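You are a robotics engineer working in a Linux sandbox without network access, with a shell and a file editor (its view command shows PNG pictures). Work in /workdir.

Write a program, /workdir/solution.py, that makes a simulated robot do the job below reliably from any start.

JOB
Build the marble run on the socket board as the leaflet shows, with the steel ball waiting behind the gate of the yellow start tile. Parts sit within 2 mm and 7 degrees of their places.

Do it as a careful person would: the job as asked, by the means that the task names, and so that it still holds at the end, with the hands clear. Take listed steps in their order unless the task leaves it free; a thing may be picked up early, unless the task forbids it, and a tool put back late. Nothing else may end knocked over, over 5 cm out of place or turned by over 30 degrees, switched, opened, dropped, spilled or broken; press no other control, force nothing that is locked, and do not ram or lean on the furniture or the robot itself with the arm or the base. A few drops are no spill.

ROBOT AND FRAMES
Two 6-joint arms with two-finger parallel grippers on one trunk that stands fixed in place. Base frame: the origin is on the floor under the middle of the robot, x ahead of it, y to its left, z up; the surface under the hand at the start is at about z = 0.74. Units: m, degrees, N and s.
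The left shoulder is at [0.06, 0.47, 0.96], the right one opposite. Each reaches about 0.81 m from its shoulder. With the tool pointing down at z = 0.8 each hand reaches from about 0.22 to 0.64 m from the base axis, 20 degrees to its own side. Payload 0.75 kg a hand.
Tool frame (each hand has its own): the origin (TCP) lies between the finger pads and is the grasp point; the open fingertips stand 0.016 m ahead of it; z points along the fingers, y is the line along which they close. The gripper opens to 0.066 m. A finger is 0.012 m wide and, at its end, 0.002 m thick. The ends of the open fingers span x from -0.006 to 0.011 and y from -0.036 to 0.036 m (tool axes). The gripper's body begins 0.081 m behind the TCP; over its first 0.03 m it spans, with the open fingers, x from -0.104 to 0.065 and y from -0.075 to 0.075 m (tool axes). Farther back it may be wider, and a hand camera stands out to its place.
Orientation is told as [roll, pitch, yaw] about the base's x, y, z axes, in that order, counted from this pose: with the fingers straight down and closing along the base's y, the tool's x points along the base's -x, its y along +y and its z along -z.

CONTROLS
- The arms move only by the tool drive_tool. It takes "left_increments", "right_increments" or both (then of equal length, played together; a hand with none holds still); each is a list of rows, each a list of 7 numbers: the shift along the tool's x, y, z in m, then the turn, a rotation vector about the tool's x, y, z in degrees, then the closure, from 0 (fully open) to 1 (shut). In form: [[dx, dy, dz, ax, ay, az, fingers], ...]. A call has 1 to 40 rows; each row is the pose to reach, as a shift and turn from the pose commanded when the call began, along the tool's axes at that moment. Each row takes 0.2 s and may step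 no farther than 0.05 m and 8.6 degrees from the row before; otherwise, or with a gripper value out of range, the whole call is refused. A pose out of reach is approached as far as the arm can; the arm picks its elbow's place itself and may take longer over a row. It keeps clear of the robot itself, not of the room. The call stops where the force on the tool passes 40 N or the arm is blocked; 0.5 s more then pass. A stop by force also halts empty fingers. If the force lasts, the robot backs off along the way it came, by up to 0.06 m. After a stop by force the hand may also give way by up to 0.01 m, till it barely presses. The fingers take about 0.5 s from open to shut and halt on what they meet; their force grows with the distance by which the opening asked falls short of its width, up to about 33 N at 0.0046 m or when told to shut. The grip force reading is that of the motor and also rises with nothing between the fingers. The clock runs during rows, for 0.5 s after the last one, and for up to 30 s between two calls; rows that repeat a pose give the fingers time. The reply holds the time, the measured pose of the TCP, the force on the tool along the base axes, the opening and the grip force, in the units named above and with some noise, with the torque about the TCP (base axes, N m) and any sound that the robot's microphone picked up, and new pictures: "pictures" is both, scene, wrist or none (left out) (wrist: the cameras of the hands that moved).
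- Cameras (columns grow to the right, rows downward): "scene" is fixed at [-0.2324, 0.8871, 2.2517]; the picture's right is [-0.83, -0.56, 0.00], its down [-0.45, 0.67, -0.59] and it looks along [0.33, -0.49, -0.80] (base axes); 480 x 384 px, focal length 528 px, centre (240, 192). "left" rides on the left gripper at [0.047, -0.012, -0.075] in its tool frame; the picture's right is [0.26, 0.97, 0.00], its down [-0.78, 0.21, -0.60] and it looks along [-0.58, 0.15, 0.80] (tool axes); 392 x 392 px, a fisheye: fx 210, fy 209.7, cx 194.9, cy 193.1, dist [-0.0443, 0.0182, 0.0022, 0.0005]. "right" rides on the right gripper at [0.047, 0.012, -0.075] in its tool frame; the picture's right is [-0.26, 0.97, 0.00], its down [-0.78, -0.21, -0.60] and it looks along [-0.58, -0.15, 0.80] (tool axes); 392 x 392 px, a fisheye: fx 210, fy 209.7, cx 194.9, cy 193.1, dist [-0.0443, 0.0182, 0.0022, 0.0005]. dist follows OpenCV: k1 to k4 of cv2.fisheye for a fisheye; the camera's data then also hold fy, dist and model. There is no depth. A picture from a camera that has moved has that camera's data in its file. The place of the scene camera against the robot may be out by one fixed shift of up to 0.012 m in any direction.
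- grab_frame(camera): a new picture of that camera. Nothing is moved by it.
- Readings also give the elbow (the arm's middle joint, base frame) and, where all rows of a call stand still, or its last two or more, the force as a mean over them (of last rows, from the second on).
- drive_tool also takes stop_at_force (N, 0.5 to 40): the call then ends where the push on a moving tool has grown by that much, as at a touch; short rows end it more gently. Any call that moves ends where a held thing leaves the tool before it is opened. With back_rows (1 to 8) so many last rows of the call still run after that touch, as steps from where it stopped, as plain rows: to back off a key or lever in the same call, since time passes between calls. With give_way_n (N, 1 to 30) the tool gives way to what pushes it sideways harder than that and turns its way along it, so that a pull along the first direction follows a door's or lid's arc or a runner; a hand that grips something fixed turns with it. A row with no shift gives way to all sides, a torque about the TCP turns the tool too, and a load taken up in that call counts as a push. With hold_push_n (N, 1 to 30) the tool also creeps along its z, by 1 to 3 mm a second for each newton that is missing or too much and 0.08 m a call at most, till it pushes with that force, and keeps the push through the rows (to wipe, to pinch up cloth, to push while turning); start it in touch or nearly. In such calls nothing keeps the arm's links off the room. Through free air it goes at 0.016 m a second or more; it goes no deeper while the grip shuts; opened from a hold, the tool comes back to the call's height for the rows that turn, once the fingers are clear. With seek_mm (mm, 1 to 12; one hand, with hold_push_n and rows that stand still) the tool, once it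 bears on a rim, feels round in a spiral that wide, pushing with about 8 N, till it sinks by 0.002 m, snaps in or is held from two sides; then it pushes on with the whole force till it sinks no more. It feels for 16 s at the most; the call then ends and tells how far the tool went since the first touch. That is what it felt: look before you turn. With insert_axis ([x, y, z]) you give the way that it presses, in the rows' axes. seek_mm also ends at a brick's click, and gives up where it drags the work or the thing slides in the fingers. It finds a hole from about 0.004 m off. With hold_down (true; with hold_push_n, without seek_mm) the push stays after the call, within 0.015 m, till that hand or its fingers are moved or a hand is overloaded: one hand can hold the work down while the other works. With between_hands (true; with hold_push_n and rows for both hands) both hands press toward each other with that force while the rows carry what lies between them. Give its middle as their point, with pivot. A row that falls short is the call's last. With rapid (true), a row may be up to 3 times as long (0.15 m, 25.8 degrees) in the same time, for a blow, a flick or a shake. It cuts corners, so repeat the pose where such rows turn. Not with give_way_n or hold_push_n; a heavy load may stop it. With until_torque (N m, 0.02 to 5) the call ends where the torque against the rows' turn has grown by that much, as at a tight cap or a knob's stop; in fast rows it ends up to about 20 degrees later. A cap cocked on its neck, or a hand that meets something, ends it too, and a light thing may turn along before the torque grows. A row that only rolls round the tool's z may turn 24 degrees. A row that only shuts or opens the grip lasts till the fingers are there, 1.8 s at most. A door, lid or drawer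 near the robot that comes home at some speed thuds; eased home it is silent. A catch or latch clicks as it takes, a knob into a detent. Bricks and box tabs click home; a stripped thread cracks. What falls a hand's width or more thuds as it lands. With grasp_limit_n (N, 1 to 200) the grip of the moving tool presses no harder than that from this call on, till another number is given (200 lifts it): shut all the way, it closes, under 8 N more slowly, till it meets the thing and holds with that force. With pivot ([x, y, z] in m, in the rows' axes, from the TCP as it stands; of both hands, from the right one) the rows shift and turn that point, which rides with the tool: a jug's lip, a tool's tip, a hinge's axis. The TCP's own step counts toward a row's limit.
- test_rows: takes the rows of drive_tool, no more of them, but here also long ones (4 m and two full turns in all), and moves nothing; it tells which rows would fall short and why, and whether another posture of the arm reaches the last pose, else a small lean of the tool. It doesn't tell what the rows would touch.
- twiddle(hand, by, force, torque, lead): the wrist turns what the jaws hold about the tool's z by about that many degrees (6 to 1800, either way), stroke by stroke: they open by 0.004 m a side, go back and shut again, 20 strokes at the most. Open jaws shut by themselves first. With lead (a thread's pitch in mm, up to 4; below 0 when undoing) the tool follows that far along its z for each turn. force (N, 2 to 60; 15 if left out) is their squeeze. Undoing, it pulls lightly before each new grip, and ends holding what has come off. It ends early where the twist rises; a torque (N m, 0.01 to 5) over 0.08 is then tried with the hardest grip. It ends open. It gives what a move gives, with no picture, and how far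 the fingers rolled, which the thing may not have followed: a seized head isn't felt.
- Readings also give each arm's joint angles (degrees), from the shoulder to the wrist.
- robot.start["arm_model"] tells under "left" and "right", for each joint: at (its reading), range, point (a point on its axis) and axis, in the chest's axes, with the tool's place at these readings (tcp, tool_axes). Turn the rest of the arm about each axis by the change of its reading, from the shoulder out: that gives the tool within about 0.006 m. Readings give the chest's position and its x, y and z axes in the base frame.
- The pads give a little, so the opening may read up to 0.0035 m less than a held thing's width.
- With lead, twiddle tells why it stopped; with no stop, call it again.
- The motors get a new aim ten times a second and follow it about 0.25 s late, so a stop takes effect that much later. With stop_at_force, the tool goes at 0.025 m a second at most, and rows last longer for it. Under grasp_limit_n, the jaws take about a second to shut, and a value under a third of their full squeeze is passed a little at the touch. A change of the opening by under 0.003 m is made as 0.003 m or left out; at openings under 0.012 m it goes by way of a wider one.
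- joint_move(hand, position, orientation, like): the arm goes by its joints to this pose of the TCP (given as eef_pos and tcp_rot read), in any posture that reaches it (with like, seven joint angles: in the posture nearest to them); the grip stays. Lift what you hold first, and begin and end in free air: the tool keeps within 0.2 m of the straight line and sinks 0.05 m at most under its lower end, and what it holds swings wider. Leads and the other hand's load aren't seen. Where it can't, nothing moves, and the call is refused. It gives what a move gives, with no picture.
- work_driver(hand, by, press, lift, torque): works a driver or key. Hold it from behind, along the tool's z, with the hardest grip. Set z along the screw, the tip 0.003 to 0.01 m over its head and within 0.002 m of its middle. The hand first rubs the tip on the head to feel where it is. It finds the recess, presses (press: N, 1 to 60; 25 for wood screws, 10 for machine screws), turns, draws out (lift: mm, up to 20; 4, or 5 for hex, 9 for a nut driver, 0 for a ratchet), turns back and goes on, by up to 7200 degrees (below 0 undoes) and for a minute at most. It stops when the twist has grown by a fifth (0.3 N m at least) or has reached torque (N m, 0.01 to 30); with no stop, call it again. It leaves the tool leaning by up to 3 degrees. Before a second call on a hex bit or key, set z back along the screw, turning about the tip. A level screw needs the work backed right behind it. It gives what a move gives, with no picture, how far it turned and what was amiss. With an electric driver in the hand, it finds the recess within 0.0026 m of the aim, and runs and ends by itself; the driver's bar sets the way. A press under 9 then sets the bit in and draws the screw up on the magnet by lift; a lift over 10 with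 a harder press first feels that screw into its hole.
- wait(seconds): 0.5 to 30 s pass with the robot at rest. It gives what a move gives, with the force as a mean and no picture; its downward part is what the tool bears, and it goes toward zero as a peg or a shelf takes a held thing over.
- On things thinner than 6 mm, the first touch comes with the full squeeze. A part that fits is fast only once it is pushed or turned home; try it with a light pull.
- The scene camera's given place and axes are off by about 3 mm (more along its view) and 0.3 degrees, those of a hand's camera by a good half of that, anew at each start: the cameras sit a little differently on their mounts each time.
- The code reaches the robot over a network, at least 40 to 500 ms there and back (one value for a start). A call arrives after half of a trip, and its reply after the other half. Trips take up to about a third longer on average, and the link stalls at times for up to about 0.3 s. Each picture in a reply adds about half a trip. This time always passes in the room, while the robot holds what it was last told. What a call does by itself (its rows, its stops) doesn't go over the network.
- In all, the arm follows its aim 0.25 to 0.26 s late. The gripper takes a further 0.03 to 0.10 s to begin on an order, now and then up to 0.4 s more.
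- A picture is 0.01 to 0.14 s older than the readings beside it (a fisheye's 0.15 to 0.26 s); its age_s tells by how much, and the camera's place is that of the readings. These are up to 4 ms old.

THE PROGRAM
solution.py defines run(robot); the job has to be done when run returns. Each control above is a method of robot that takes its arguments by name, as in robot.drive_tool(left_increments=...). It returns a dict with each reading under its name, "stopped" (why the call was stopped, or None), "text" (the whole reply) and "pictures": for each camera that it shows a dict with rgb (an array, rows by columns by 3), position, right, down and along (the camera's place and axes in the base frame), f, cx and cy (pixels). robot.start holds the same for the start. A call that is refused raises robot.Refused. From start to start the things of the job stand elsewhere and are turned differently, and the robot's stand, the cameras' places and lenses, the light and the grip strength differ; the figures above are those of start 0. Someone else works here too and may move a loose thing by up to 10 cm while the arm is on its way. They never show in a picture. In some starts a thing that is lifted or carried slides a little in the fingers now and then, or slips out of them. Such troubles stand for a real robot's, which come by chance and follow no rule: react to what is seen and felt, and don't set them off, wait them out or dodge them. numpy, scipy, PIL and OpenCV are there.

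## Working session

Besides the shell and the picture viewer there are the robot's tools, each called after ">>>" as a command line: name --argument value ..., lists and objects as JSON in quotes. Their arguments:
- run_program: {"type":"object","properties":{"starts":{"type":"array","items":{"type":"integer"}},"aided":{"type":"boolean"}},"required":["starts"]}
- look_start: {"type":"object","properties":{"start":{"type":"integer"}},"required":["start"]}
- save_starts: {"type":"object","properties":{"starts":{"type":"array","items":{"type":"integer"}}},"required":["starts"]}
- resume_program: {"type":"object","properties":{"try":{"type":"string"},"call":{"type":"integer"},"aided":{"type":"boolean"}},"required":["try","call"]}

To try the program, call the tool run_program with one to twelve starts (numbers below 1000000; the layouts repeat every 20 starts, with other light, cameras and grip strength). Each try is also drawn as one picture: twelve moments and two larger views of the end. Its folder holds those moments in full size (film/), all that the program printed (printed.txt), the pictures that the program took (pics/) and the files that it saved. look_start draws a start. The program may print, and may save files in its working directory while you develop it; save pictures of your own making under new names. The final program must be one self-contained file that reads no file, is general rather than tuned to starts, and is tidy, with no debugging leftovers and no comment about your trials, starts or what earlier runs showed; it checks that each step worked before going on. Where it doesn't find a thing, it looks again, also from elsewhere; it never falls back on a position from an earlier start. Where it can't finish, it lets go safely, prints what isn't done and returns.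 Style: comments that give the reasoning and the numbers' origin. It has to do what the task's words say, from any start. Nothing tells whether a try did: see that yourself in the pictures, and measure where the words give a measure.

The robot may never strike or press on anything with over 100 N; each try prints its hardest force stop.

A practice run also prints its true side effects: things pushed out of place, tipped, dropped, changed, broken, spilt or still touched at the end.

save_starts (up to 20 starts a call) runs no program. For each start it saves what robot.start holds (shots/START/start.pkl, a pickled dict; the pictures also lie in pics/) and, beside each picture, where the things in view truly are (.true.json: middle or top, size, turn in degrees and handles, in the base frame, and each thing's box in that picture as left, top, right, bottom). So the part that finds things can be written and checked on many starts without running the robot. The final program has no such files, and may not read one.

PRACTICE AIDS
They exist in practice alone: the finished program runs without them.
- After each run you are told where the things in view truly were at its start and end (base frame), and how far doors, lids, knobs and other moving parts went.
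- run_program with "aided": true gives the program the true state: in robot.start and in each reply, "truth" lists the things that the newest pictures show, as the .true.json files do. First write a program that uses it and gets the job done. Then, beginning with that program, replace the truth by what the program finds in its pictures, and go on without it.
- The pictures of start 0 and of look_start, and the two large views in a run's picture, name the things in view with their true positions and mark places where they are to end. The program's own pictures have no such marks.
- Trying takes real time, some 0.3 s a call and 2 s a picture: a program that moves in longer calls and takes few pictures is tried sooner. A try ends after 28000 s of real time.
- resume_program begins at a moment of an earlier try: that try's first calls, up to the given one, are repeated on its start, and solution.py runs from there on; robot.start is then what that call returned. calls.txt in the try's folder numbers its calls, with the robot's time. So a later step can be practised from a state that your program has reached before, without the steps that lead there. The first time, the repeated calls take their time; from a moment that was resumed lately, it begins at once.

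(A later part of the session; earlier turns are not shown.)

```bash
cd /workdir && cat src/45_parts.py
```

```text
# --------------------------------------------------------------------------
# The parts.  Sizes are in mm here, fitted to hand pictures from several sides.
# --------------------------------------------------------------------------

STOREY = 10 * MM    # the body of a riser or tile
PEG = 3 * MM        # the hexagonal peg under it, and the depth of a socket

Solid = namedtuple("Solid", "middle radius low high")   # an upright cylinder


def mm_line(start, end, count, across=(0, 1, 0), grows=ANY):
    return line(np.array(start) * MM, np.array(end) * MM, across, grows, count)


def mm_arc(radius, z, count, first=0.0, last=360.0, middle=(0, 0), grows=ANY):
    return arc(radius * MM, z * MM, grows, count, first, last, np.array(middle) * MM)


def grip_pose(heading, tilt, depth, offset=0.0):
    """The tool with the lower corner of its 10.4 mm wide fingertips this far under the origin (degrees and mm).

    With an offset, the tool is shifted along its x.
    """
    lean = np.sin(tilt * DEG)
    beyond = (depth - 5.2 * abs(lean) - offset * lean) / np.cos(tilt * DEG)
    return tool_pose((0, 0, 0), heading * DEG, tilt * DEG) @ shift(offset * MM, 0, beyond * MM) @ inv(PINCH)


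class Kind:
    """What a sort of part looks like, and how it can be held."""

    name = ""
    period = 2 * np.pi   # after this turn it looks and fits the same
    stands = 0.0         # its origin's height over a flat top that it lies on
    sinks = PEG          # how much lower it can lie on the board, in a socket
    sought_at = ()       # its origin's heights over the table: as it is laid out and, if that looks different, fallen
    face = 0.0           # the height, over its origin, of what is seen from above
    width = 0.0          # between the fingers
    opening = FULL_GAP   # of the fingers as they come and go
    cylinders = ()       # x, y, radius, bottom and top of the cylinders that it is made of
    cell = 2 * MM        # of the plan in which it is sought
    stencil_yaws = (0.0,)
    freedom = np.ones(6)   # which of the six numbers of its pose a picture tells
    blur = 0.0           # evens out glints before its edges are fitted
    contrast = 0.3       # the least difference of its tint between it and its surroundings
    distinct = -1, -1    # the same for each of its pairs of zones by itself, off the board and on it
    sure = 0.8           # the least share of its edges that match where it is found anew
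    likely = 0.68        # the same, where it is expected
    drop = 2.5 * MM      # how far over its seat it is let go
    guided = PEG         # below this height over its seat it can touch the seat's sides
    within = slack(0.5, 1.5, 1.5, 1)   # how well it is lined up before that
    play = slack(1.5, 1.5, 2, 5)       # how far from its seat it may be seen when it sits there

    def __init__(self):
        poses, awkwardness = zip(*self.list_grips())
        self.grips, self.awkwardness = np.array(poses), np.array(awkwardness)
        self.edge_count = len(self.edges(np.array([0, 0, 0.1])).points)   # as seen from above
        self.size = max(np.hypot(x, y) + radius for x, y, radius, _, _ in self.cylinders)
        # Points around its underside, to keep it off things while it is carried.
        self.hull = np.concatenate([mm_arc(radius, -self.stands / MM, int(radius / 2) + 1, middle=(x, y)).points
                                    for x, y, radius, _, _ in self.cylinders])

    def list_grips(self):
        """Yield each pose of the tool in the part's axes, with a cost for how awkward it is."""
        raise NotImplementedError

    def tint(self, rgb):
        """How much each cell of a plan has of the part's look, from 0 to 1; steel is grey, and unlike the ground around it."""
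        ground = np.float32(cv2.medianBlur(np.uint8(np.clip(rgb, 0, 255)), 45))
        blueness, usual = (colours[..., 2] / (colours[..., 0] + 5) for colours in (rgb, ground))
        # On the brown table it may be as bright as the ground, and shows by its hue alone.
        on_wood = ramp(blueness - usual, 0.08, 0.3) * (usual < 0.65)
        unlike = ramp(norm(rgb - ground, axis=-1), 20, 110) * ramp(blueness, 0.65, 0.8)
        return np.maximum(unlike, on_wood) * ramp(blueness, 1.7, 1.4)

    def zones(self, x, y):
        """Pairs of zones around its origin (x and y in mm): the first has that look, the second has not."""
        raise NotImplementedError

    def outline(self, eye):
        """The edges that fix its place, for a camera at this point of its own axes."""
        raise NotImplementedError

    def edges(self, eye):
        """All of its edges."""
        return self.outline(eye)

    def looks(self):
        """Itself, and what else it may look like."""
        return [self]

    def solids(self, pose):
        for x, y, radius, low, high in np.array(self.cylinders) * MM:
            middle = carry(pose, (x, y, 0))
            yield Solid(middle[:2], radius, middle[2] + low, middle[2] + high)

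    def seatings(self):
        """Each way to let it go over a seat, in the seat's axes, with a cost."""
        return [(turn("z", yaw), 0.0) for yaw in np.arange(0, 2 * np.pi - 1e-6, self.period)]

    def fills(self, gap):
        """Whether fingers shut to this gap hold it; the pads give up to 3.5 mm."""
        return -4.5 * MM < gap - self.width < 2 * MM

    def leans(self, pose):
        """Whether it truly leans when it is seen at a pose; a slight lean is more likely the picture's."""
        return lean_of(pose) > 4 * DEG

    def sits(self, miss):
        """Whether it is in its place when seen this step off it: a peg that has missed lies 3 mm high, or leans by 5 degrees."""
        return norm(miss[:2]) < 2.5 * MM and abs(miss[2]) < 1.8 * MM and norm(miss[3:5]) < 2.5 * DEG and abs(miss[5]) < 12 * DEG

    def turned_like(self, seat, pose):
        """Of the ways to sit on a seat, the one nearest to a pose."""
        yaw = yaw_of(inv(seat) @ pose)
        return seat @ turn("z", yaw - wrap(yaw, self.period))


class Disc(Kind):
    """A riser or tile; its origin is the middle of the face that it stands on, above its peg."""

    radius = 29.5
    stands = PEG
    sought_at = (7 * MM,)
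    face = STOREY
    contrast = 0.2
    ports = ()       # directions of its pockets, in degrees
    rim = None       # the top edge of its wall
    inner = None     # the edges that fix its turn

    def __init__(self):
        self.width = 2 * self.radius * MM
        self.cylinders = ((0, 0, self.radius - 0.3, 0, 9.5),) + self.cylinders
        super().__init__()

    def list_grips(self):
        for heading, tilt in itertools.product(range(0, 360, 5), range(0, 51, 5)):
            # A finger is 10 degrees wide to each side at the rim, and a pocket 13.
            if all(abs(wrap(heading + 90 - port, 180)) >= 30 for port in self.ports):
                # The fingertips' middle is 4 to 5.5 mm up its wall, so that their lower corner stays clear.
                pose = shift(z=(4 + 2 * np.sin(tilt * DEG)) * MM) @ tool_pose((0, 0, 0), heading * DEG, tilt * DEG)
                # Beyond 30 degrees the camera sees its top at a very flat angle.
                yield pose @ inv(PINCH), (tilt / 25) ** 2 + (tilt / 30) ** 6

    def zones(self, x, y):
        distance = np.hypot(x, y) - self.radius
        return [(distance < -3, (distance > 4) & (distance < 10))]

    def edges(self, eye):
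        return self.outline(eye) + self.inner


class Riser(Disc):
    name = "teal riser"
    radius = 22.5
    period = 60 * DEG
    rim = mm_arc(22.35, 10, 36, grows=-RED)
    inner = hexagon(14.95 * MM, STOREY, GREEN, 5)
    within = slack(0.5, 1.5, 1.5, 1.3)

    def tint(self, rgb):
        return ramp(1 - rgb[..., 0] / (rgb[..., 1:].min(-1) + 5), 0.15, 0.35)

    def outline(self, eye):
        """Both edges of the white ring, which reaches 1.3 mm down the wall."""
        faces = ((eye - self.rim.points) * self.rim.across).sum(1) > 0
        outer = Edges(self.rim.points - np.outer(faces, (0, 0, 1.3 * MM)), *self.rim.fields()[1:])
        return outer + mm_arc(20.7, 10, 36, grows=RED)


def pocket_edges(port):
    """The top of the 13.6 mm wide pocket that takes a rail's end."""
    return joined(mm_line((23, y, 10), (28.3, y, 10), 3) for y in (-6.8, 6.8)).at(turn("z", port * DEG))


class Tile(Disc):
    def outline(self, eye):
        """The wall's top, and its foot where it faces the camera; neither where the two can't be told apart."""
        sight = eye - self.rim.points
        wall = self.rim.points[:, 2] * (sight * self.rim.across).sum(1) / norm(sight, axis=1)
        foot = Edges(self.rim.points * (1, 1, 0), *self.rim.fields()[1:])
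        return self.rim[(wall < 0.4 * MM) | (wall > 2.2 * MM)] + foot[wall > 2.2 * MM]


class Bend(Tile):
    name = "white bend tile"
    ports = (180, 60)
    rim = mm_arc(29.5, 10, 32, 196, 404) + mm_arc(29.5, 10, 14, 76, 164)
    inner = joined([pocket_edges(180), pocket_edges(60)]
                   + [mm_arc(36.95 + side, 10, 12, 272, 328, (-21.33, 36.95)) for side in (-6.66, 6.66)])

    def tint(self, rgb):
        return ramp(rgb.min(-1), 100, 170)


class Catch(Tile):
    name = "orange catch tile"
    ports = (180,)
    rim = mm_arc(29.5, 10, 44, -164, 164)
    inner = joined([mm_arc(19.4, 10, 28, -155, 155)] + [mm_line((-19, y, 10), (-28.3, y, 10), 7) for y in (-6.8, 6.8)])

    def tint(self, rgb):
        red, green, blue = np.moveaxis(rgb + 5, -1, 0)
        return ramp(green / red, 0.72, 0.6) * ramp(blue / red, 0.55, 0.42)


class Start(Tile):
    """Its half away from the pocket is 6 mm higher and carries the gate's button."""

    name = "yellow start tile"
    ports = (0,)
    cylinders = ((-15, 0, 14, 0, 15.5), (-9, 17, 10, 0, 15.5), (-10, -16.7, 5.5, 0, 23.3))
    rim = mm_arc(29.5, 16, 24, 92, 268) + mm_arc(29.5, 10, 9, 16, 76) + mm_arc(29.5, 10, 9, -76, -16)
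    inner = joined([pocket_edges(0), mm_arc(6.6, 16, 6, 90, 270, (-15.5, 0)), mm_arc(5.8, 23.8, 12, middle=(-10, -16.7))]
                   + [mm_line((1.75, 8 * s, 16), (1.75, 28.5 * s, 16), 6, (1, 0, 0))
                      + mm_line((-14, 6.6 * s, 16), (1, 6.6 * s, 16), 5)
                      + mm_line((8, 6 * s, 10), (21, 6.8 * s, 10), 4) for s in (-1, 1)])

    def tint(self, rgb):
        red, green, blue = np.moveaxis(rgb + 5, -1, 0)
        return ramp(green / red, 0.6, 0.72) * ramp(blue / green, 0.55, 0.4)


class Rail(Kind):
    """Two steel rods, joined near each end by a cream plate with cheeks; its origin lies between the rods."""

    period = np.pi
    stands = 3.2 * MM
    sinks = 0.0
    sought_at = (14 * MM, stands)   # on two supports
    width = 12.6 * MM
    opening = 27 * MM
    cell = 1 * MM
    stencil_yaws = np.arange(0, 180, 4) * DEG
    blur = 0.3 * MM
    distinct = 0.2, -1
    sure = 0.75
    likely = 0.6
    drop = guided = 7 * MM   # over the tiles' tops: a held rail that touches a tile beyond its riser tips it up
    cheek_ends = (-1, 1)   # the ends whose cheeks are brighter than the ground

    def __init__(self, name, half, holds, middle_plate=()):
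        self.name, self.half, self.holds = name, half, holds
        self.plate_ends = (half - 8.3, half - 17) + middle_plate
        self.within = np.array([0.45 * MM, 0.5 * MM, 2.5 * MM, 6 * DEG, 1.5 / half, 0.5 / half])
        self.play = np.array([1.5 * MM, 1 * MM, 1.5 * MM, 2 * DEG, 1.5 / half, 1 * DEG])
        self.cylinders = tuple((x, 0, 7, -3, 2) for x in np.linspace(7 - half, half - 7, int(half / 4)))
        super().__init__()

    def list_grips(self):
        """The fingers shut about level and well under the rods; much rolled or shallow, they may flip it over."""
        for x, heading, tilt, depth in itertools.product(self.holds, (0, 180), range(-40, 41, 2), (6.5, 5.5, 4.5, 3.2)):
            # Tilted toward its camera, the hand looks straight down; the other way, it soon sees the far end edge on.
            cost = (tilt / (50 if tilt < 0 else 16)) ** 2 + (x / 30) ** 2 + (6.5 - depth) / 2
            # A roll is the last resort, for one beyond the reach of level fingers: 5 degrees reach 19 mm farther.
            for roll in (0, -5, 5):
                yield shift(x * MM) @ turn("x", roll * DEG) @ grip_pose(heading, tilt, depth), cost + 3 * abs(roll)

    def seatings(self):
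        """Let go with one rod low and over its place, it rolls flat in the pockets; that lets the hand reach farther."""
        return [(flip @ shift(y=-np.sign(roll) * 5 * MM * (1 - np.cos(roll))) @ turn("x", roll), (roll / (16 * DEG)) ** 2)
                for flip, _ in super().seatings() for roll in np.arange(-39, 40, 3) * DEG]

    def leans(self, pose):
        """A picture tells its roll badly, but with its length level it lies flat."""
        return abs(pose[2, 0]) > np.sin(4 * DEG)

    def sits(self, miss):
        """Its 2 mm of play along the pockets is all that the job allows, so less is taken.

        An end that has missed its pocket lies 4 mm too high or more.
        """
        beside, above = np.abs(miss[1:3]) + np.abs(miss[[5, 4]]) * self.half * MM
        return abs(miss[0]) < 1.5 * MM and beside < 1.6 * MM and above < 2.3 * MM

    def zones(self, x, y):
        """Each half by itself, so that the rods have to end where they should."""
        pairs = []
        for s in (-1, 1):
            inward, rods = self.half - s * x, np.abs(np.abs(y) - 5) < 1.1
            plate = np.any([np.abs(s * x - end + 4.35) < 6.5 for end in self.plate_ends[::2]], 0)
            between = (np.abs(y) < 1.6) & ~plate
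            pairs += [(rods & (inward > 2) & (s * x > 0), between & (inward > 0) & (s * x > 0)),
                      (rods & (inward > 2) & (s * x > 0), (np.abs(np.abs(y) - 11.5) < 1.5) & (inward > 0) & (s * x > 0)),
                      (rods & (inward > 1) & (inward < 7), rods & (inward < -2.5) & (inward > -9))]
        return pairs

    def outline(self, eye):
        """The plates' ends, the cheeks' bright tops and the rods' tips; few points on the rods' sides, which mirror the room."""
        pieces = [mm_line((s * x, -2.3, -1.8), (s * x, 2.3, -1.8), 4, (1, 0, 0)) for s in (-1, 1) for x in self.plate_ends]
        for s, side in itertools.product((-1, 1), repeat=2):
            pieces.append(mm_line((side * self.half, 5 * s - 0.4, 0), (side * self.half, 5 * s + 0.4, 0), 2, (1, 0, 0)))
            y = 7.45 * s + 0.8 * side
            pieces += [mm_line((end * (self.half - 9.2), y, 2.7), (end * (self.half - 18.6), y, 2.7), 4, (0, side, 0), -BRIGHT)
                       for end in self.cheek_ends]
            # A rod's outline lies to each side of its axis, across the line of sight; cheeks hide some of the outer one.
            across = unit(np.array([0, eye[2], 5 * s * MM - eye[1]]))
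            point, length = np.array([0, 5 * s, 0]) + 1.45 * side * across, np.array([self.half - 1, 0, 0])
            rod = mm_line(point - length, point + length, int(self.half / 6), across)
            from_end = self.half - np.abs(rod.points[:, 0]) / MM
            pieces.append(rod[(side != s) | (from_end < 7) | (from_end > 21)])
        return joined(pieces)

    def looks(self):
        """Over the white board the cheeks may be darker than the ground."""
        shaded = copy.copy(self)
        shaded.cheek_ends = ()
        return [self, shaded]


class Ball(Kind):
    name = "steel ball"
    period = 10 * DEG
    stands = 6.35 * MM
    sought_at = (17 * MM,)   # on a post
    width = 12.7 * MM
    opening = 20 * MM
    cylinders = ((0, 0, 6.35, -6, 6),)
    cell = 1 * MM
    freedom = np.array([1, 1, 0.1, 0.01, 0.01, 0.01])
    contrast = 0.4
    distinct = 0.5, 0.3
    sure = 0.85
    likely = 0.5
    drop = guided = 5 * MM
    within = slack(0.8, 2, 5, 5)
    dip = 0.0            # how far under the level the edge of the ground lies that it mirrors

    def list_grips(self):
        for heading, tilt, depth in itertools.product(range(0, 360, 10), range(0, 51, 5), (2.8, 3.6)):
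            # Tilted fingers take it nearer to their lower corner, which leaves more of them beyond its middle.
            # From 4.5 mm under its middle they would meet its post, which is wider.
            pose = grip_pose(heading, tilt, depth, -2.6 * np.sin(tilt * DEG))
            yield pose, (tilt / 30) ** 2 + (3.6 - depth)

    def zones(self, x, y):
        """Its surroundings on each side by themselves, since a rail's plate has rods on two sides only."""
        distance, side = np.hypot(x, y), np.arctan2(y, x) // (60 * DEG) % 6
        return [(distance < 4.6, (distance > 7) & (distance < 11) & (side == k)) for k in range(6)]

    def outline(self, eye):
        """The horizon as the ball mirrors it: the room above is bluer than anything that the ball lies on."""
        normals = unit(unit(eye) + mm_arc(1, 0, 24).across * np.cos(self.dip) - (0, 0, np.sin(self.dip)))
        along = unit(np.roll(normals, -1, 0) - np.roll(normals, 1, 0))
        return Edges(self.stands * normals, along, np.cross(along, unit(eye)), -BLUE)

    def looks(self):
        """In a socket it mirrors the white board down to the socket's rim, 10 mm out and 6 mm down."""
        sunk = copy.copy(self)
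        sunk.dip = 31 * DEG
        return [self, sunk]

    def seatings(self):
        """Let go a little up the groove, it rolls down to the gate."""
        return [(shift(-3.5 * MM) @ way, cost) for way, cost in super().seatings()]

    def sits(self, miss):
        return norm(miss[:3]) < 4.5 * MM

    def turned_like(self, seat, pose):
        return frame(pose[:3, :3], seat[:3, 3])


RISER, BEND, CATCH, START, BALL = Riser(), Bend(), Catch(), Start(), Ball()
SHORT_RAIL = Rail("short track rail", 36.7, holds=(0,))
LONG_RAIL = Rail("long track rail", 66.7, holds=(-22, -14, 0, 14, 22), middle_plate=(3.8,))
KINDS = RISER, START, CATCH, BEND, LONG_RAIL, SHORT_RAIL, BALL   # large ones first, as they have bits like small ones


def eye_of(shot, pose):
    return carry(inv(pose), shot.eye[:3, 3])


def fits_near(shot, kind, guess, loose, axes):
    """Yield fits of a part: a disc's from the guess itself, then anything's from a search around it."""
    own = inv(axes) @ guess

    def settle(pose):
        expected = axes
        if isinstance(kind, Disc):
            outline = kind.outline(eye_of(shot, pose @ own)).at(own)
            pose = fit_edges(shot, pose, outline, np.r_[loose[:5], 0.1 * DEG], (3, 2)).pose
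            swing = round(min(3 * loose[5], kind.period / 2) / DEG)
            yaws = np.arange(-swing, swing + 1) * DEG
            turns = own @ np.array([turn("z", yaw) for yaw in yaws]) @ inv(own)
            pose = pose @ turns[np.argmax(match_scores(shot, pose @ turns, kind.inner.at(own)) - 0.01 * (yaws / loose[5]) ** 2)]
            expected = axes @ own @ turn("z", yaw_of(inv(guess) @ pose @ own)) @ inv(own)
        fit = fit_edges(shot, pose, kind.edges(eye_of(shot, pose @ own)).at(own), loose, (2.5, 2, 1.5), expected)
        return fit._replace(pose=fit.pose @ own)

    if isinstance(kind, Disc):
        yield settle(axes)
    yield settle(search(shot, axes, kind.edges(eye_of(shot, guess)).at(own), loose))


def locate(shot, kind, guess, *slacks, axes=None, wary=0.0):
    """Fit a part near a guess, with each slack in turn till the fit is good; they are in its own axes, or in those given.

    One picture tells little about the distance along the line of sight, so a later fit has to match
    5 % more of the edges than an earlier one, and a further share (wary) if it has another slack.
    """
    if kind.blur:
        shot = shot.blurred(kind.blur * shot.focal[0] / norm(eye_of(shot, guess)))
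    best, bar = None, -np.inf
    for (number, loose), look in itertools.product(enumerate(slacks), kind.looks()):
        for fit in fits_near(shot, look, guess, loose * kind.freedom, guess if axes is None else axes):
            score = fit.matched - (1 / 3 + number * wary) * fit.shown
            if score > bar:
                best, bar = fit, score + 0.05 * fit.shown
            if best.holds(0.88):
                return best
    return best


def locate_held(shot, kind, tool, held, fresh):
    """Fit a part in the fingers: it lies midway between them, but may have slid or swung in their plane."""
    pinch, guess = tool @ PINCH, tool @ held
    across = pinch[:3, 1]
    forward = unit(np.cross(across, guess[:3, 2]))
    slacks = [np.array([3 * MM, 0.25 * MM, 3 * MM, 2 * DEG, 4 * DEG, 6 * DEG])]
    if isinstance(kind, Rail):
        # The flat fingers leave a rail hardly any turn about the upright, but it may roll as they shut (fresh).
        along, slacks[0][5] = forward * np.sign(forward @ guess[:3, 0]), 0.35 * DEG
        guess[:3, :3] = np.array([along, np.cross(guess[:3, 2], along), guess[:3, 2]]).T
        slacks[0][3] = (9 if fresh else 2) * DEG
        # Its distance and slope were seen better while it lay level, so those are kept if they will do.
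        slacks.insert(0, np.array([0.25 * MM, 0.25 * MM, 0.25 * MM, 1 * DEG, 0.25 * DEG, 0.35 * DEG]))
    guess[:3, 3] -= across * (across @ (guess - pinch)[:3, 3])
    axes = frame(np.array([forward, across, np.cross(forward, across)]).T, pinch[:3, 3])
    return locate(shot, kind, guess, *slacks, axes=axes, wary=0.0 if fresh else 0.06)


def spot(shot, kind, height):
    """Poses at this height at which the picture shows the kind's look in the kind's shape, the best first."""
    ahead = shot.eye[:3, 3] + (shot.eye[2, 3] - height) * shot.eye[:3, 2] / 4
    colours, shown, points = shot.plan(shift(ahead[0], ahead[1], height + kind.face), 0.24, kind.cell)
    tint = np.float32(np.where(shown, kind.tint(colours), 0))
    x, y = plan_grid(kind.size + 15, kind.cell / MM)
    answers = []
    for yaw in kind.stencil_yaws:
        pairs = kind.zones(x * np.cos(yaw) + y * np.sin(yaw), y * np.cos(yaw) - x * np.sin(yaw))
        stencil = np.mean([inside / inside.sum() - outside / outside.sum() for inside, outside in pairs], 0)
        answers.append(cv2.filter2D(tint, -1, np.float32(stencil), borderType=cv2.BORDER_CONSTANT))
    answer, best_yaw = np.max(answers, 0), np.argmax(answers, 0)
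    while answer.max() > kind.contrast:
        row, column = np.unravel_index(np.argmax(answer), answer.shape)
        yield level(*points[row, column, :2], height, kind.stencil_yaws[best_yaw[row, column]])
        cv2.circle(answer, (int(column), int(row)), int(kind.width / kind.cell), 0.0, -1)


def stands_out(shot, kind, pose):
    """The least contrast among a kind's pairs of zones at a pose; what is hidden counts against it."""
    reach = kind.size + 30
    colours, shown, _ = shot.plan(pose @ shift(z=kind.face), reach * MM, kind.cell)
    tint = kind.tint(colours)
    return min(np.where(shown, tint, 0)[inside].mean() - np.where(shown, tint, 1)[outside].mean()
               for inside, outside in kind.zones(*plan_grid(reach, kind.cell / MM)))
```

```bash
cd /workdir && cat src/55_site.py src/60_plan.py
```

```text
# --------------------------------------------------------------------------
# The run as the leaflet shows it, and what is known to stand where
# --------------------------------------------------------------------------

TRAY_Z = TABLE_Z + 4 * MM

# The corners of the board in the ball's order: risers, tile, and the tile's turn that points its pockets along the run.
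TOWERS = ((4, START, 60), (3, BEND, 180), (1, BEND, 120), (0, CATCH, -60))


class Step:
    """One part of the run: its kind, and the earlier steps that it rests on."""

    def __init__(self, name, kind, rests_on=(), nominal=None):
        self.name, self.kind, self.rests_on, self.nominal = name, kind, rests_on, nominal
        self.pose = None        # in the board's axes, once it has been seen in its place
        self.tried = False      # a part has been on its way to the seat
        self.filled = False     # and has been let go there
        self.given_up = False

    def seat(self):
        """Where it belongs, in the board's axes, going by how the parts under it came to lie.

        Where it has play, the aim is halfway back to the leaflet's place, so that the run does not drift.
        """
        under = [step.pose for step in self.rests_on]
        if self.kind is BALL:
            return under[0] @ shift(-8.5 * MM, 0, 15.5 * MM)
        if isinstance(self.kind, Rail):
            # The rods' ends lie on the pockets' floors, 4.6 mm up and 26.7 mm from each tile's middle.
            ends = []
            for step, other in zip(self.rests_on, under[::-1]):
                pockets = [carry(step.pose @ turn("z", port * DEG), (26.7 * MM, 0, 4.6 * MM)) for port in step.kind.ports]
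                ends.append(min(pockets, key=lambda pocket: norm(pocket - other[:3, 3])))
            x, y, z = ends[1] - ends[0]
            seat = level(*np.mean(ends, 0), np.arctan2(y, x)) @ turn("y", -np.arctan2(z, np.hypot(x, y)))
            back = np.mean([step.nominal[:2, 3] for step in self.rests_on], 0) - seat[:2, 3]
            return seat @ shift(x=back @ seat[:2, 0] / 2)
        if not under:
            return self.nominal
        return between(self.nominal, shift(z=STOREY) @ RISER.turned_like(under[0], self.nominal), 0.5)

    def stray(self):
        """How far a built tile is from the leaflet's place, as a share of the 2 mm or the 7 degrees that the job allows."""
        return max(norm((self.pose - self.nominal)[:3, 3]) / (2 * MM), angle_between(self.pose, self.nominal) / (7 * DEG))


def leaflet_steps(board):
    """Risers, tiles, rails, ball; within each the far ones first, so that the hand need not reach over them."""
    def remoteness(step):
        spot = carry(board, np.mean([s.nominal[:3, 3] for s in step.rests_on], 0) if step.nominal is None
                     else step.nominal[:3, 3])
        return -round(min(norm((spot - shoulder(side))[:2]) for side in SIDE), 3)

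    risers, tiles = [], []
    for number, (corner, (count, kind, yaw)) in enumerate(zip(CORNERS, TOWERS), 1):
        under = ()
        for storey in range(count):
            risers.append(Step(f"riser {storey + 1} of tower {number}", RISER, under, level(*corner[:2], storey * STOREY)))
            under = (risers[-1],)
        tiles.append(Step(f"the {kind.name} of tower {number}", kind, under, level(*corner[:2], count * STOREY, yaw * DEG)))
    rails = [Step(f"the rail from tower {k + 1} to {k + 2}", kind, tiles[k:k + 2])
             for k, kind in enumerate((SHORT_RAIL, LONG_RAIL, SHORT_RAIL))]
    ball = Step("the ball behind the gate", BALL, tiles[:1])
    return [step for group in (risers, tiles, rails) for step in sorted(group, key=remoteness)] + [ball]


class Part:
    """A part that is not built in."""

    def __init__(self, kind, pose):
        self.kind, self.pose = kind, pose
        self.held = self.taken_at = None   # in the fingers: its pose in the tool's axes, and where the tool took it


class Site:
    """The board, the run on it so far, and the loose parts."""

    def __init__(self, board):
        self.board = board
        self.steps = leaflet_steps(board)
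        self.loose = []
        self.lost = []   # parts that were loose before a trouble and have not been seen again

    def built(self):
        return [step for step in self.steps if step.pose is not None]

    def next_step(self):
        """The first step that is neither built nor given up, and has something to rest on."""
        return next((step for step in self.steps if step.pose is None and not step.given_up
                     and all(under.pose is not None for under in step.rests_on)), None)

    def carried_by(self, step):
        return [other for other in self.built() if step in other.rests_on]

    def is_covered(self, step):
        """Whether a part rests on a step, in its place or askew."""
        seat = self.board @ step.seat()
        lying = [part for part in self.loose if apart(part.pose, seat) < (part.kind.size + 30) * MM]
        return bool(self.carried_by(step) or isinstance(step.kind, Disc) and lying)

    def solids(self, but=None):
        """Everything but the board, less one part or step."""
        things = [(part.kind, part.pose) for part in self.loose if part is not but]
        things += [(step.kind, self.board @ step.pose) for step in self.built() if step is not but]
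        return [solid for kind, pose in things for solid in kind.solids(pose)]

    def is_clear(self, points, beside, above, but=None, floor=TABLE_Z, leaflet=True):
        """For each set of points (sets, points, 3): whether all keep their distance from everything."""
        sockets = carry(self.board, SOCKETS)
        x, y, z = np.moveaxis(points, -1, 0)
        z = z - above
        # The leaflet is about as wide as 0.5 m, stands 4 cm or more behind the board and leans back by 17 degrees.
        wall = sockets[:, 0].max() + BOARD_MARGIN + 0.04 + 0.3 * (z - TABLE_Z) if leaflet else np.inf
        ahead, aside = x - self.board[0, 3], y - self.board[1, 3]
        clear = (z > floor) & ((x < wall) | (np.abs(aside) > 0.26))
        # The basket, 0.09 m high, begins just beyond the far right corner of the tiles' tray.
        clear &= (z > TABLE_Z + 0.09) | (aside > beside - 0.45) | (ahead < 0.04 - beside)
        for middle, radius, _, high in [Solid(p[:2], BOARD_MARGIN, TABLE_Z, p[2]) for p in sockets] + self.solids(but):
            clear &= (z > high) | ((x - middle[0]) ** 2 + (y - middle[1]) ** 2 > (radius + beside) ** 2)
        return clear.all(1)

    def hand_is_clear(self, tools, gap, but=None, floor=TABLE_Z):
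        """The fingertips may just touch what they stand over; the farther from them, the more room is kept."""
        points = hand_points(gap)
        room = ramp(PINCH[2, 3] - points[:, 2], 0, 60 * MM)
        return self.is_clear(carry(tools, points), (3 + 7 * room) * MM, (-0.7 + 9 * room) * MM, but, floor)

    def track_board(self, shot, near=(0, 0, 0), but=None):
        """Fit the board and its towers' tops (but one) to a picture, truest at a point of the board's axes.

        This follows the board as it gets nudged, and takes out what the calibration has left.
        """
        tops = [step for step in self.built() if isinstance(step.kind, Disc) and step is not but
                and not any(isinstance(other.kind, Disc) for other in self.carried_by(step))]
        anchor = shift(*near)
        edges = joined([SOCKET_EDGES] + [step.kind.edges(eye_of(shot, self.board @ step.pose)).at(step.pose) for step in tops])
        edges = edges.at(inv(anchor))
        guess = self.board @ anchor
        fit = fit_edges(shot.behind(self.solids()), level(*guess[:3, 3], yaw_of(guess)),
                        edges[norm(edges.points, axis=1) < 0.17], slack(3, 0.7, 0.15, 0.7), (6, 4, 3, 2, 1.5))
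        if fit.shown >= 20:
            if not fit.holds(0.55):
                raise Trouble("the board is not where it was")
            self.board = fit.pose @ inv(anchor)
        return fit

    def track_tile(self, shot, step, *slacks):
        """Note how a built tile has moved in its tower's play, or out of its socket; False if the picture doesn't tell."""
        fit = locate(shot.behind(self.solids(but=step)), step.kind, self.board @ step.pose, *slacks)
        if not fit.holds(0.82, 33):
            return False
        miss = to_step(inv(self.board @ step.nominal) @ fit.pose)
        step.pose = step.nominal @ level(*miss[:2], 0, miss[5]) if step.kind.sits(miss) else inv(self.board) @ fit.pose
        return True

    def track_seat(self, shot, step):
        """A step's seat as a picture shows it."""
        self.track_board(shot, step.seat()[:3, 3])
        for under in step.rests_on:
            if isinstance(under.kind, Tile):
                self.track_tile(shot, under, slack(0.15, 0.1, 0.1, 0.5), slack(1, 0.1, 0.1, 2.5))
        return self.board @ step.seat()

    def is_over_board(self, pose):
        return norm(carry(self.board, SOCKETS)[:, :2] - pose[:2, 3], axis=1).min() < BOARD_MARGIN

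    def scan(self, shot, kinds, fallen=False):
        """Add the loose parts of these kinds that a picture shows, as they are laid out or also as they lie fallen."""
        for kind, height in [(kind, height) for kind in kinds for height in kind.sought_at[:None if fallen else 1]]:
            if self.missing(kind) > 0:
                # The real ones are nearly always first among what looks like them.
                for guess in itertools.islice(spot(shot.behind(self.solids()), kind, TABLE_Z + height), self.missing(kind) + 5):
                    pose = self.identify(shot, kind, guess) if self.missing(kind) > 0 else None
                    if pose is not None:
                        self.loose.append(Part(kind, pose))
                        self.lost = [part for part in self.lost
                                     if part.kind is not kind or self.missing(kind) > 0 and apart(part.pose, pose) > 0.02]

    def identify(self, shot, kind, guess):
        """The pose of a part that isn't known yet, near a guess; None if there is no such part."""
        on_board = shot.along_sight(guess, BOARD_Z - PEG / 2 + kind.stands)
        if self.is_over_board(on_board):
            guess = on_board
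        if any(norm(guess[:2, 3] - solid.middle) < solid.radius + 9 * MM for solid in self.solids()):
            return None
        yaw = 60 if isinstance(kind, Disc) else 2
        for loose in slack(3, 3, 1.5, yaw), slack(4, 6, 10, yaw):
            fit = locate(shot.behind(self.solids()), kind, guess, loose)
            # On the tray, half of the long rail is much like a short one, and a rail's plate like the ball.
            distinct = stands_out(shot, kind, fit.pose) > kind.distinct[guess is on_board]
            if distinct and fit.holds(kind.sure, (kind.sure - 0.1) * kind.edge_count):
                # Taken to lie too high, it costs a second look; too low, the hand would run into it.
                return shot.along_sight(fit.pose, max(fit.pose[2, 3], guess[2, 3] - 2 * MM))
        return None

    def missing(self, kind):
        """How many more parts of a kind the run needs than are known."""
        needed = sum(step.kind is kind and step.pose is None and not step.given_up for step in self.steps)
        return needed - sum(part.kind is kind for part in self.loose)


# --------------------------------------------------------------------------
# Choosing a part, an arm and a grip
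# --------------------------------------------------------------------------

HOVER = 22 * MM      # the hand looks from this far over where it grips
RELAY_COST = 5.0     # as bad as holding a part with the tool tilted by 40 degrees, twice

# One carry: goal is where the part is to lie, and final tells its seat from a place in between.
Leg = namedtuple("Leg", "cost part arm grip goal final")


class Planner:
    """Neither arm reaches everything, so a part may have to be put down for the other arm, or for another grip."""

    def __init__(self, site, arms):
        self.site, self.arms = site, arms

    def costs(self, arm, kind, pose, but=None):
        """The cost of each of a kind's grips on a part at this pose."""
        tools = pose @ kind.grips
        cost = np.maximum(arm.strain(tools), arm.strain(shift(z=HOVER) @ tools)) + kind.awkwardness / 2
        able = np.isfinite(cost)
        if able.any():
            # A rail on the table is so low that the fingertips have to feel for the table.
            floor = min(pose[2, 3] - kind.stands, TRAY_Z) - 1.5 * MM
            # What seems sunk into the board is seen too low.
            sunk = max(0, self.site.board[2, 3] + kind.stands - kind.sinks - pose[2, 3]) * self.site.is_over_board(pose)
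            cost[able] += np.where(self.site.hand_is_clear(shift(z=sunk) @ tools[able], kind.opening, but, floor), 0, np.inf)
        return cost

    def view(self, kind, pose, tried=()):
        """An arm and a pose of its open tool from which a part is seen well, unlike those tried.

        It is over one of the part's grips, leaning back toward the arm where the reach ends.
        """
        options = []
        for arm, lean in itertools.product(self.arms, range(0, 41, 8)):
            spot = level(*pose[:3, 3], bearing(arm.side, pose[:3, 3]))
            tools = spot @ turn("y", -lean * DEG) @ shift(z=HOVER + lean * MM / 4) @ inv(spot) @ pose @ kind.grips
            costs = arm.strain(tools) + kind.awkwardness / 2 + (lean / 20) ** 2
            for view in tried:
                costs = costs + 20 * ramp(angle_between(view, tools), 30 * DEG, 0)
            able = np.flatnonzero(np.isfinite(costs))
            able = able[self.site.hand_is_clear(tools[able], FULL_GAP)]
            options += [(costs[k], arm, tools[k]) for k in able]
        if not options:
            raise Trouble(f"no arm can look at the {kind.name}")
        return min(options, key=lambda option: option[0])[1:]

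    def grip_in_place(self, step):
        """The arm and the grip that suit a part in its seat best; None if no hand gets at it."""
        pose = self.site.board @ step.seat()
        costs = np.array([self.costs(arm, step.kind, pose, step) for arm in self.arms])
        arm, grip = np.unravel_index(np.argmin(costs), costs.shape)
        return (self.arms[arm], step.kind.grips[grip]) if np.isfinite(costs.min()) else None

    def relay_places(self, kind, but):
        """Free places on the table in front of the board; for the ball, which would roll away there, free sockets."""
        site = self.site
        if kind is BALL:
            spots = carry(site.board, SOCKETS - (0, 0, PEG))
        else:
            toward_robot = -np.sign(site.board[0, 1])
            spots = carry(site.board, [(x, toward_robot * (ROW + BOARD_MARGIN + 0.055), -BOARD_HEIGHT)
                                       for x in (-0.08, 0, 0.08)])
        others = site.solids(but)
        for (x, y, z), yaw in itertools.product(spots, np.arange(0, 360, 30) * DEG):
            place = level(x, y, z + kind.stands, yaw)
            has_room = all(norm(own.middle - other.middle) > own.radius + other.radius + 15 * MM
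                           for own in kind.solids(place) for other in others)
            if has_room and (kind is BALL or site.is_clear(carry(place, kind.hull)[None], 5 * MM, 0, but, floor=-np.inf)[0]):
                yield place

    def best_leg(self, parts, seat, inertia=0.3):
        """The cheapest first carry that brings one of the parts toward a seat; inertia is the cost of a radian to get to it."""
        kind = parts[0].kind
        but = parts[0] if len(parts) == 1 else None
        goals, extras = zip(*[(seat @ way, extra) for way, extra in kind.seatings()])
        # At the seat, where half a millimetre counts, an awkward posture weighs twice.
        at_goal = {arm: 2 * np.array([self.costs(arm, kind, shift(z=kind.drop) @ goal, but) + extra
                                      for goal, extra in zip(goals, extras)]) for arm in self.arms}
        at_part = {(part, arm): self.costs(arm, kind, part.pose, part)
                   + inertia * angle_between(arm.tool, part.pose @ kind.grips) for part in parts for arm in self.arms}

        def legs(places, at_place, final, onward=0.0):
            for (part, arm), first in at_part.items():
                total = first + at_place[arm] + onward
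                place, grip = np.unravel_index(np.argmin(total), total.shape)
                yield Leg(total[place, grip], part, arm, kind.grips[grip], places[place], final)

        options = list(legs(goals, at_goal, True))
        places = list(self.relay_places(kind, but)) if min(leg.cost for leg in options) > RELAY_COST else []
        if places:
            lying = {arm: np.array([self.costs(arm, kind, place, but) for place in places]) for arm in self.arms}
            onward = np.min([(lying[arm] + at_goal[arm].min(0)).min(1) for arm in self.arms], 0)
            if kind is BALL:
                # It is let go a little over the socket, and how it is turned there doesn't matter.
                lying = {arm: np.array([self.costs(arm, kind, shift(z=PEG) @ place, but) for place in places])
                         for arm in self.arms}
            options += legs(places, lying, False, RELAY_COST + onward[:, None])
        best = min(options, key=lambda leg: leg.cost)
        if not np.isfinite(best.cost):
            raise Trouble(f"no arm can take the {kind.name} to its place")
        return best
```

```bash
cd /workdir && sed -n 1,250p src/70_job.py
```

```text
# --------------------------------------------------------------------------
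# The job
# --------------------------------------------------------------------------

SAFE_Z = TABLE_Z + 0.15   # a TCP at this height keeps the hand and its load over the finished run
PARKING = {"left": (0.31, 0.59, 0.96), "right": (0.34, -0.41, 0.96)}   # clear of the other arm and of the view of the run
MOST_CARRIES = 70         # the 16 parts take up to about 26, counting those to places in between
MOST_STRAY = 0.6          # of the job's 2 mm and 7 degrees; the rest is for the pictures' error and the rails


class Builder:
    def __init__(self, robot):
        self.calibration = Calibration()
        self.arms = [Arm(robot, side, self.calibration) for side in ("right", "left")]
        self.busy = list(self.arms)   # the arms that are not parked
        self.site = self.planner = None
        self.load = None              # the part in the fingers

    # Getting about

    def rise(self, arm):
        """Go straight up out of the work."""
        if arm.tool[2, 3] < SAFE_Z - 0.01:
            arm.move(shift(z=SAFE_Z - arm.tool[2, 3]) @ arm.tool)

    def park(self, arm):
        self.rise(arm)
        spot = PARKING[arm.side]
        arm.swing(arm.linkage.solve(tool_pose(spot, bearing(arm.side, spot))))
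        self.busy.remove(arm)

    def engage(self, arm):
        """Only one arm is over the table at a time."""
        for other in list(self.busy):
            if other is not arm:
                self.park(other)
        self.busy = [arm]

    def travel(self, arm, goal):
        """Go to a pose near the work, as low as is safe, since a part that slips from a low hand stays upright."""
        self.engage(arm)
        points, load = hand_points(max(arm.gap, (1 - arm.closure) * FULL_GAP)), self.load
        if load:
            points = np.r_[points, carry(load.held, load.kind.hull)]
        # A ball that slips rolls on with the hand's speed.
        start, speed = arm.tool, 0.25 if not load else 0.06 if load.kind is BALL else 0.15
        for height in np.arange(min(start[2, 3], goal[2, 3]), SAFE_Z + 0.05, 0.01):
            up, over = (shift(z=max(0, height - pose[2, 3])) @ pose for pose in (start, goal))
            path = arm.sweep(up, over, speed)
            tools = np.array([arm.linkage.tool(q) for q in path])
            # On the way the joints trail their commands by up to a centimetre.
            if self.site.is_clear(carry(tools, points), 15 * MM, 11 * MM, load, TRAY_Z, leaflet=False).all():
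                break
        rising = arm.straight(start, up, 0.1) if up[2, 3] > start[2, 3] else []
        sinking = arm.straight(over, goal, 0.1) if over[2, 3] > goal[2, 3] else []
        arm.follow(rising + rising[-1:] + path + path[-1:] + sinking)

    @staticmethod
    def reachable_view(arm, spot, twist, tilt, roll=0.0):
        """A tool pose at the spot, twisted from the arm's bearing; drawn back or righted as the arm needs, or None."""
        heading = bearing(arm.side, spot)
        changes = sorted(itertools.product(range(25), range(9)), key=lambda change: change[0] + 2 * change[1])
        for back, righted in changes:
            position = spot - 0.01 * back * np.array([np.cos(heading), np.sin(heading), 0])
            pose = tool_pose(position, heading + twist, tilt - 5 * DEG * righted, roll)
            if arm.can_reach(pose, 2 * DEG):
                return pose
        return None

    # Finding things

    def find_board(self, arm, built=()):
        """Find the board from high up, trying several poses."""
        self.engage(arm)
        self.rise(arm)
        s = SIDE[arm.side]
        for x, y, z, tilt in ((0.42, 0.08, 0.96, 22), (0.36, 0.1, 1.0, 10), (0.46, 0.2, 0.98, 25), (0.38, -0.02, 1.0, 30)):
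            arm.swing(arm.linkage.solve(tool_pose((x, s * y, z), -s * 15 * DEG, tilt * DEG)))
            fit = search_board(arm.look(), built)
            if fit:
                return fit
        raise Trouble("the socket board was not found")

    def calibrate(self, arm):
        """Look at the board from postures like those of the work, the first of them well above it."""
        fit = self.find_board(arm)
        mount = find_mount(arm.side, [arm.picture, arm.robot.start["pictures"][arm.side]], arm.gap)
        fit = fit._replace(pose=arm.tool @ mount @ inv(arm.tool @ arm.mount) @ fit.pose)
        arm.mount = mount
        s, missed = SIDE[arm.side], 0
        self.note_board(arm, fit)
        middle = self.calibration.board[:3, 3]
        for forward, out, up, twist, tilt, roll in (
                (0.0, 0.08, 0.12, 20, 15, 0), (-0.01, 0.12, 0.06, -50, 0, 0), (-0.02, 0.1, 0.05, 90, 0, 0),
                (0.0, 0.03, 0.05, 0, 33, 0), (0.03, 0.09, 0.04, 30, 15, -15), (-0.14, 0.22, 0.07, 0, 15, 0)):
            pose = self.reachable_view(arm, middle + (forward, s * out, up), s * twist * DEG, tilt * DEG, s * roll * DEG)
            if pose is None:
                continue
            arm.follow(arm.sweep(arm.tool, pose))
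            fit = fit_edges(arm.look(), self.calibration.board, SOCKET_EDGES, slack(10, 10, 3, 3), (10, 7, 5, 3, 2, 1.5))
            if fit.holds(0.8, 60):
                self.note_board(arm, fit)
            elif (missed := missed + 1) > 1:
                raise Trouble("the board is not where it was")

    def note_board(self, arm, fit):
        self.calibration.add(arm.side, arm.q, fit)
        # Six errors of one standard deviation each come to 2.5.
        if self.calibration.worst_miss() > 15:
            raise Trouble("the board has moved between two pictures")

    def survey_views(self, step):
        """Yield pictures in which to seek a step's part: three of its tray, then of all the table, the likeliest places first.

        From high up the fingers leave a band of about 0.12 by 0.25 m free in each.  The trays stand 0.33 m to
        each side of the board.
        """
        site = self.site
        tray = [site.board[:2, 3] + (x, 0.33 if step.kind is RISER else -0.33) for x in (-0.13, 0.05, -0.05)]
        likely = [part.pose[:2, 3] for part in site.lost if part.kind is step.kind]
        likely += [(site.board @ step.seat())[:2, 3]] * step.tried
        table = itertools.product(np.arange(0.29, 0.6, 0.1), np.arange(-0.5, 0.51, 0.2))
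        for x, y in tray + likely[-3:] + sorted(table, key=lambda spot: norm(np.array(likely or tray) - spot, axis=1).min()):
            arm, spot = self.arms[int(y > 0)], np.array([x, y, BOARD_Z + 0.15])
            view = self.reachable_view(arm, spot, -bearing(arm.side, spot), 10 * DEG)
            if view is not None and site.hand_is_clear(view[None], FULL_GAP)[0]:
                self.engage(arm)
                self.rise(arm)
                arm.closure = 0.0
                arm.follow(arm.sweep(arm.tool, view))
                yield arm.look()
        # What doesn't show from high up may yet show from close by.
        for part in [part for part in site.lost if part.kind is step.kind]:
            yield self.close_in(part.kind, part.pose, []).look()

    def close_in(self, kind, pose, views):
        """Bring a camera close to a part, to another view than those listed; returns the arm."""
        arm, view = self.planner.view(kind, pose, views)
        views.append(view)
        arm.closure = 0.0
        self.travel(arm, view)
        return arm

    def find(self, step):
        """The loose parts for a step.  All that lies on their tray is noted, so that the fingers keep off it."""
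        site, kind = self.site, step.kind
        if site.missing(kind) > 0:
            neighbours = [other for other in KINDS if (other is RISER) == (kind is RISER)]
            for number, shot in enumerate(self.survey_views(step)):
                site.scan(shot, neighbours, fallen=number > 2)
                if all(site.missing(other) <= 0 for other in (neighbours if number < 2 else [kind])):
                    break
        parts = [part for part in site.loose if part.kind is kind]
        if not parts:
            raise NotFound(f"no {kind.name} was found")
        # One that lies on the board or close by would be in the way.
        return [part for part in parts if apart(part.pose, site.board) < 0.19] or parts

    def sight(self, shot, part):
        """A loose part's pose, close to where it was last seen."""
        lean, yaw = (2, 10) if isinstance(part.kind, Disc) else (0.5, 3)
        slacks = slack(3, 1.5, lean, yaw), slack(5, 5, 10, 2 * yaw)
        fit = locate(shot.behind(self.site.solids(part)), part.kind, part.pose, *slacks)
        if not fit.holds(part.kind.likely):
            raise Trouble(f"the {part.kind.name} is no longer where it was seen")
        return fit.pose if part.kind.leans(fit.pose) else level(*fit.pose[:3, 3], yaw_of(fit.pose))

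    def range_ball(self, arm, shot, ball):
        """The ball is too small to tell its height by its size; a second line of sight tells it to about 1.5 mm."""
        hover = arm.tool
        views = [hover @ shift(-15 * MM, side * 26 * MM) for side in (-1, 1)]
        views = [view for view in views if arm.can_reach(view) and self.site.hand_is_clear(view[None], arm.gap, ball)[0]]
        if views:
            arm.move(views[0])
            second = arm.look()
            seen = self.sight(second, ball)
            height = min(np.arange(TABLE_Z + 4 * MM, TABLE_Z + 35 * MM, 0.25 * MM),
                         key=lambda z: apart(shot.along_sight(ball.pose, z), second.along_sight(seen, z)))
            # If that about agrees with where it was thought to lie, the known height of its post or socket counts double.
            if abs(height - ball.pose[2, 3]) < 5 * MM:
                height = (height + 2 * ball.pose[2, 3]) / 3
            ball.pose = between(shot.along_sight(ball.pose, height), second.along_sight(seen, height), 0.5)
            arm.move(hover)

    def sight_load(self, arm, shot, fresh=False):
        """See how the part sits in the fingers now."""
        part = self.load
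        if not part.kind.fills(arm.gap):
            raise Trouble(f"the {part.kind.name} has slipped out")
        # The ball mirrors the black fingers, and can't slide far without falling.
        if part.kind is not BALL:
            fit = locate_held(shot, part.kind, arm.tool, part.held, fresh)
            if not fit.holds(part.kind.likely - 0.1):
                raise Trouble(f"the {part.kind.name} is not seen in the fingers")
            part.held = inv(arm.tool) @ fit.pose
        part.pose = arm.tool @ part.held

    # Carrying one part

    def approach(self, parts, step):
        """Hover over a part as last seen from there, and return the plan for it."""
        looked = None
        # Two views may each speak for the other's grip, so turning the hand away costs more from look to look.
        for inertia in (0.3, 0.3, 1, 10, 100, 100):
            leg = self.planner.best_leg(parts, self.site.board @ step.seat(), inertia)
            part, arm, kind = leg.part, leg.arm, leg.part.kind
            hover = shift(z=HOVER) @ part.pose @ leg.grip
            if looked is arm and apart(hover, arm.tool) < 12 * MM and angle_between(hover, arm.tool) < 12 * DEG:
                return leg
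            arm.closure = 1 - kind.opening / FULL_GAP
            self.travel(arm, hover)
            shot, expected = arm.look(), part.pose
            part.pose = self.sight(shot, part)
            if kind is BALL:
                self.range_ball(arm, shot, part)
            # A fit stays a little toward the height that it sets out from.
            parts, looked = [part], arm if abs((part.pose - expected)[2, 3]) < 5 * MM else None
        raise Trouble(f"the {kind.name} does not stay put")

    @staticmethod
    def straddle(arm, kind, grip):
        """Bring the open fingers down beside a part."""
        # Just over the part the fingers are centred, so that neither comes down on it.
        entry = drawn_back(grip, 11 * MM)
        arm.move(entry, speed=0.06)
        if np.abs(to_step(inv(entry @ PINCH) @ arm.tool @ PINCH)[:2]).max() > 1.3 * MM:
            arm.line_up(PINCH, entry @ PINCH, slack(0.8, 1, 3, 3), -1 * MM, tries=5)
        arm.move(grip, speed=0.04)
        # A finger that meets the part well before the other shoves it, and rolls a rail over.
        if abs((inv(grip @ PINCH) @ arm.tool @ PINCH)[1, 3]) > 1.0 * MM:
            arm.line_up(PINCH, grip @ PINCH, slack(0.55, 1, 3, 3) * (4, 1, 1, 1, 1, 1), 0, tries=4)
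        for _ in range(2):
            high = (arm.tool @ PINCH - grip @ PINCH)[2, 3]
            if abs(high) > 1.0 * MM:
                arm.lower(high)
        if (arm.tool @ PINCH - grip @ PINCH)[2, 3] > 4 * MM:
            raise Trouble(f"the fingers do not get down beside the {kind.name}")

    def pick(self, leg):
        """Take the part and lift it."""
        part, arm, kind = leg.part, leg.arm, leg.part.kind
        self.straddle(arm, kind, part.pose @ leg.grip)
        part.held, part.taken_at = inv(arm.tool) @ part.pose, arm.tool
        arm.set_gap(0)
        if not kind.fills(arm.gap):
            raise Trouble(f"the fingers missed the {kind.name}")
        self.load = part
        arm.move(shift(z=HOVER) @ arm.tool, speed=0.06)
        self.sight_load(arm, arm.look(), fresh=True)
```

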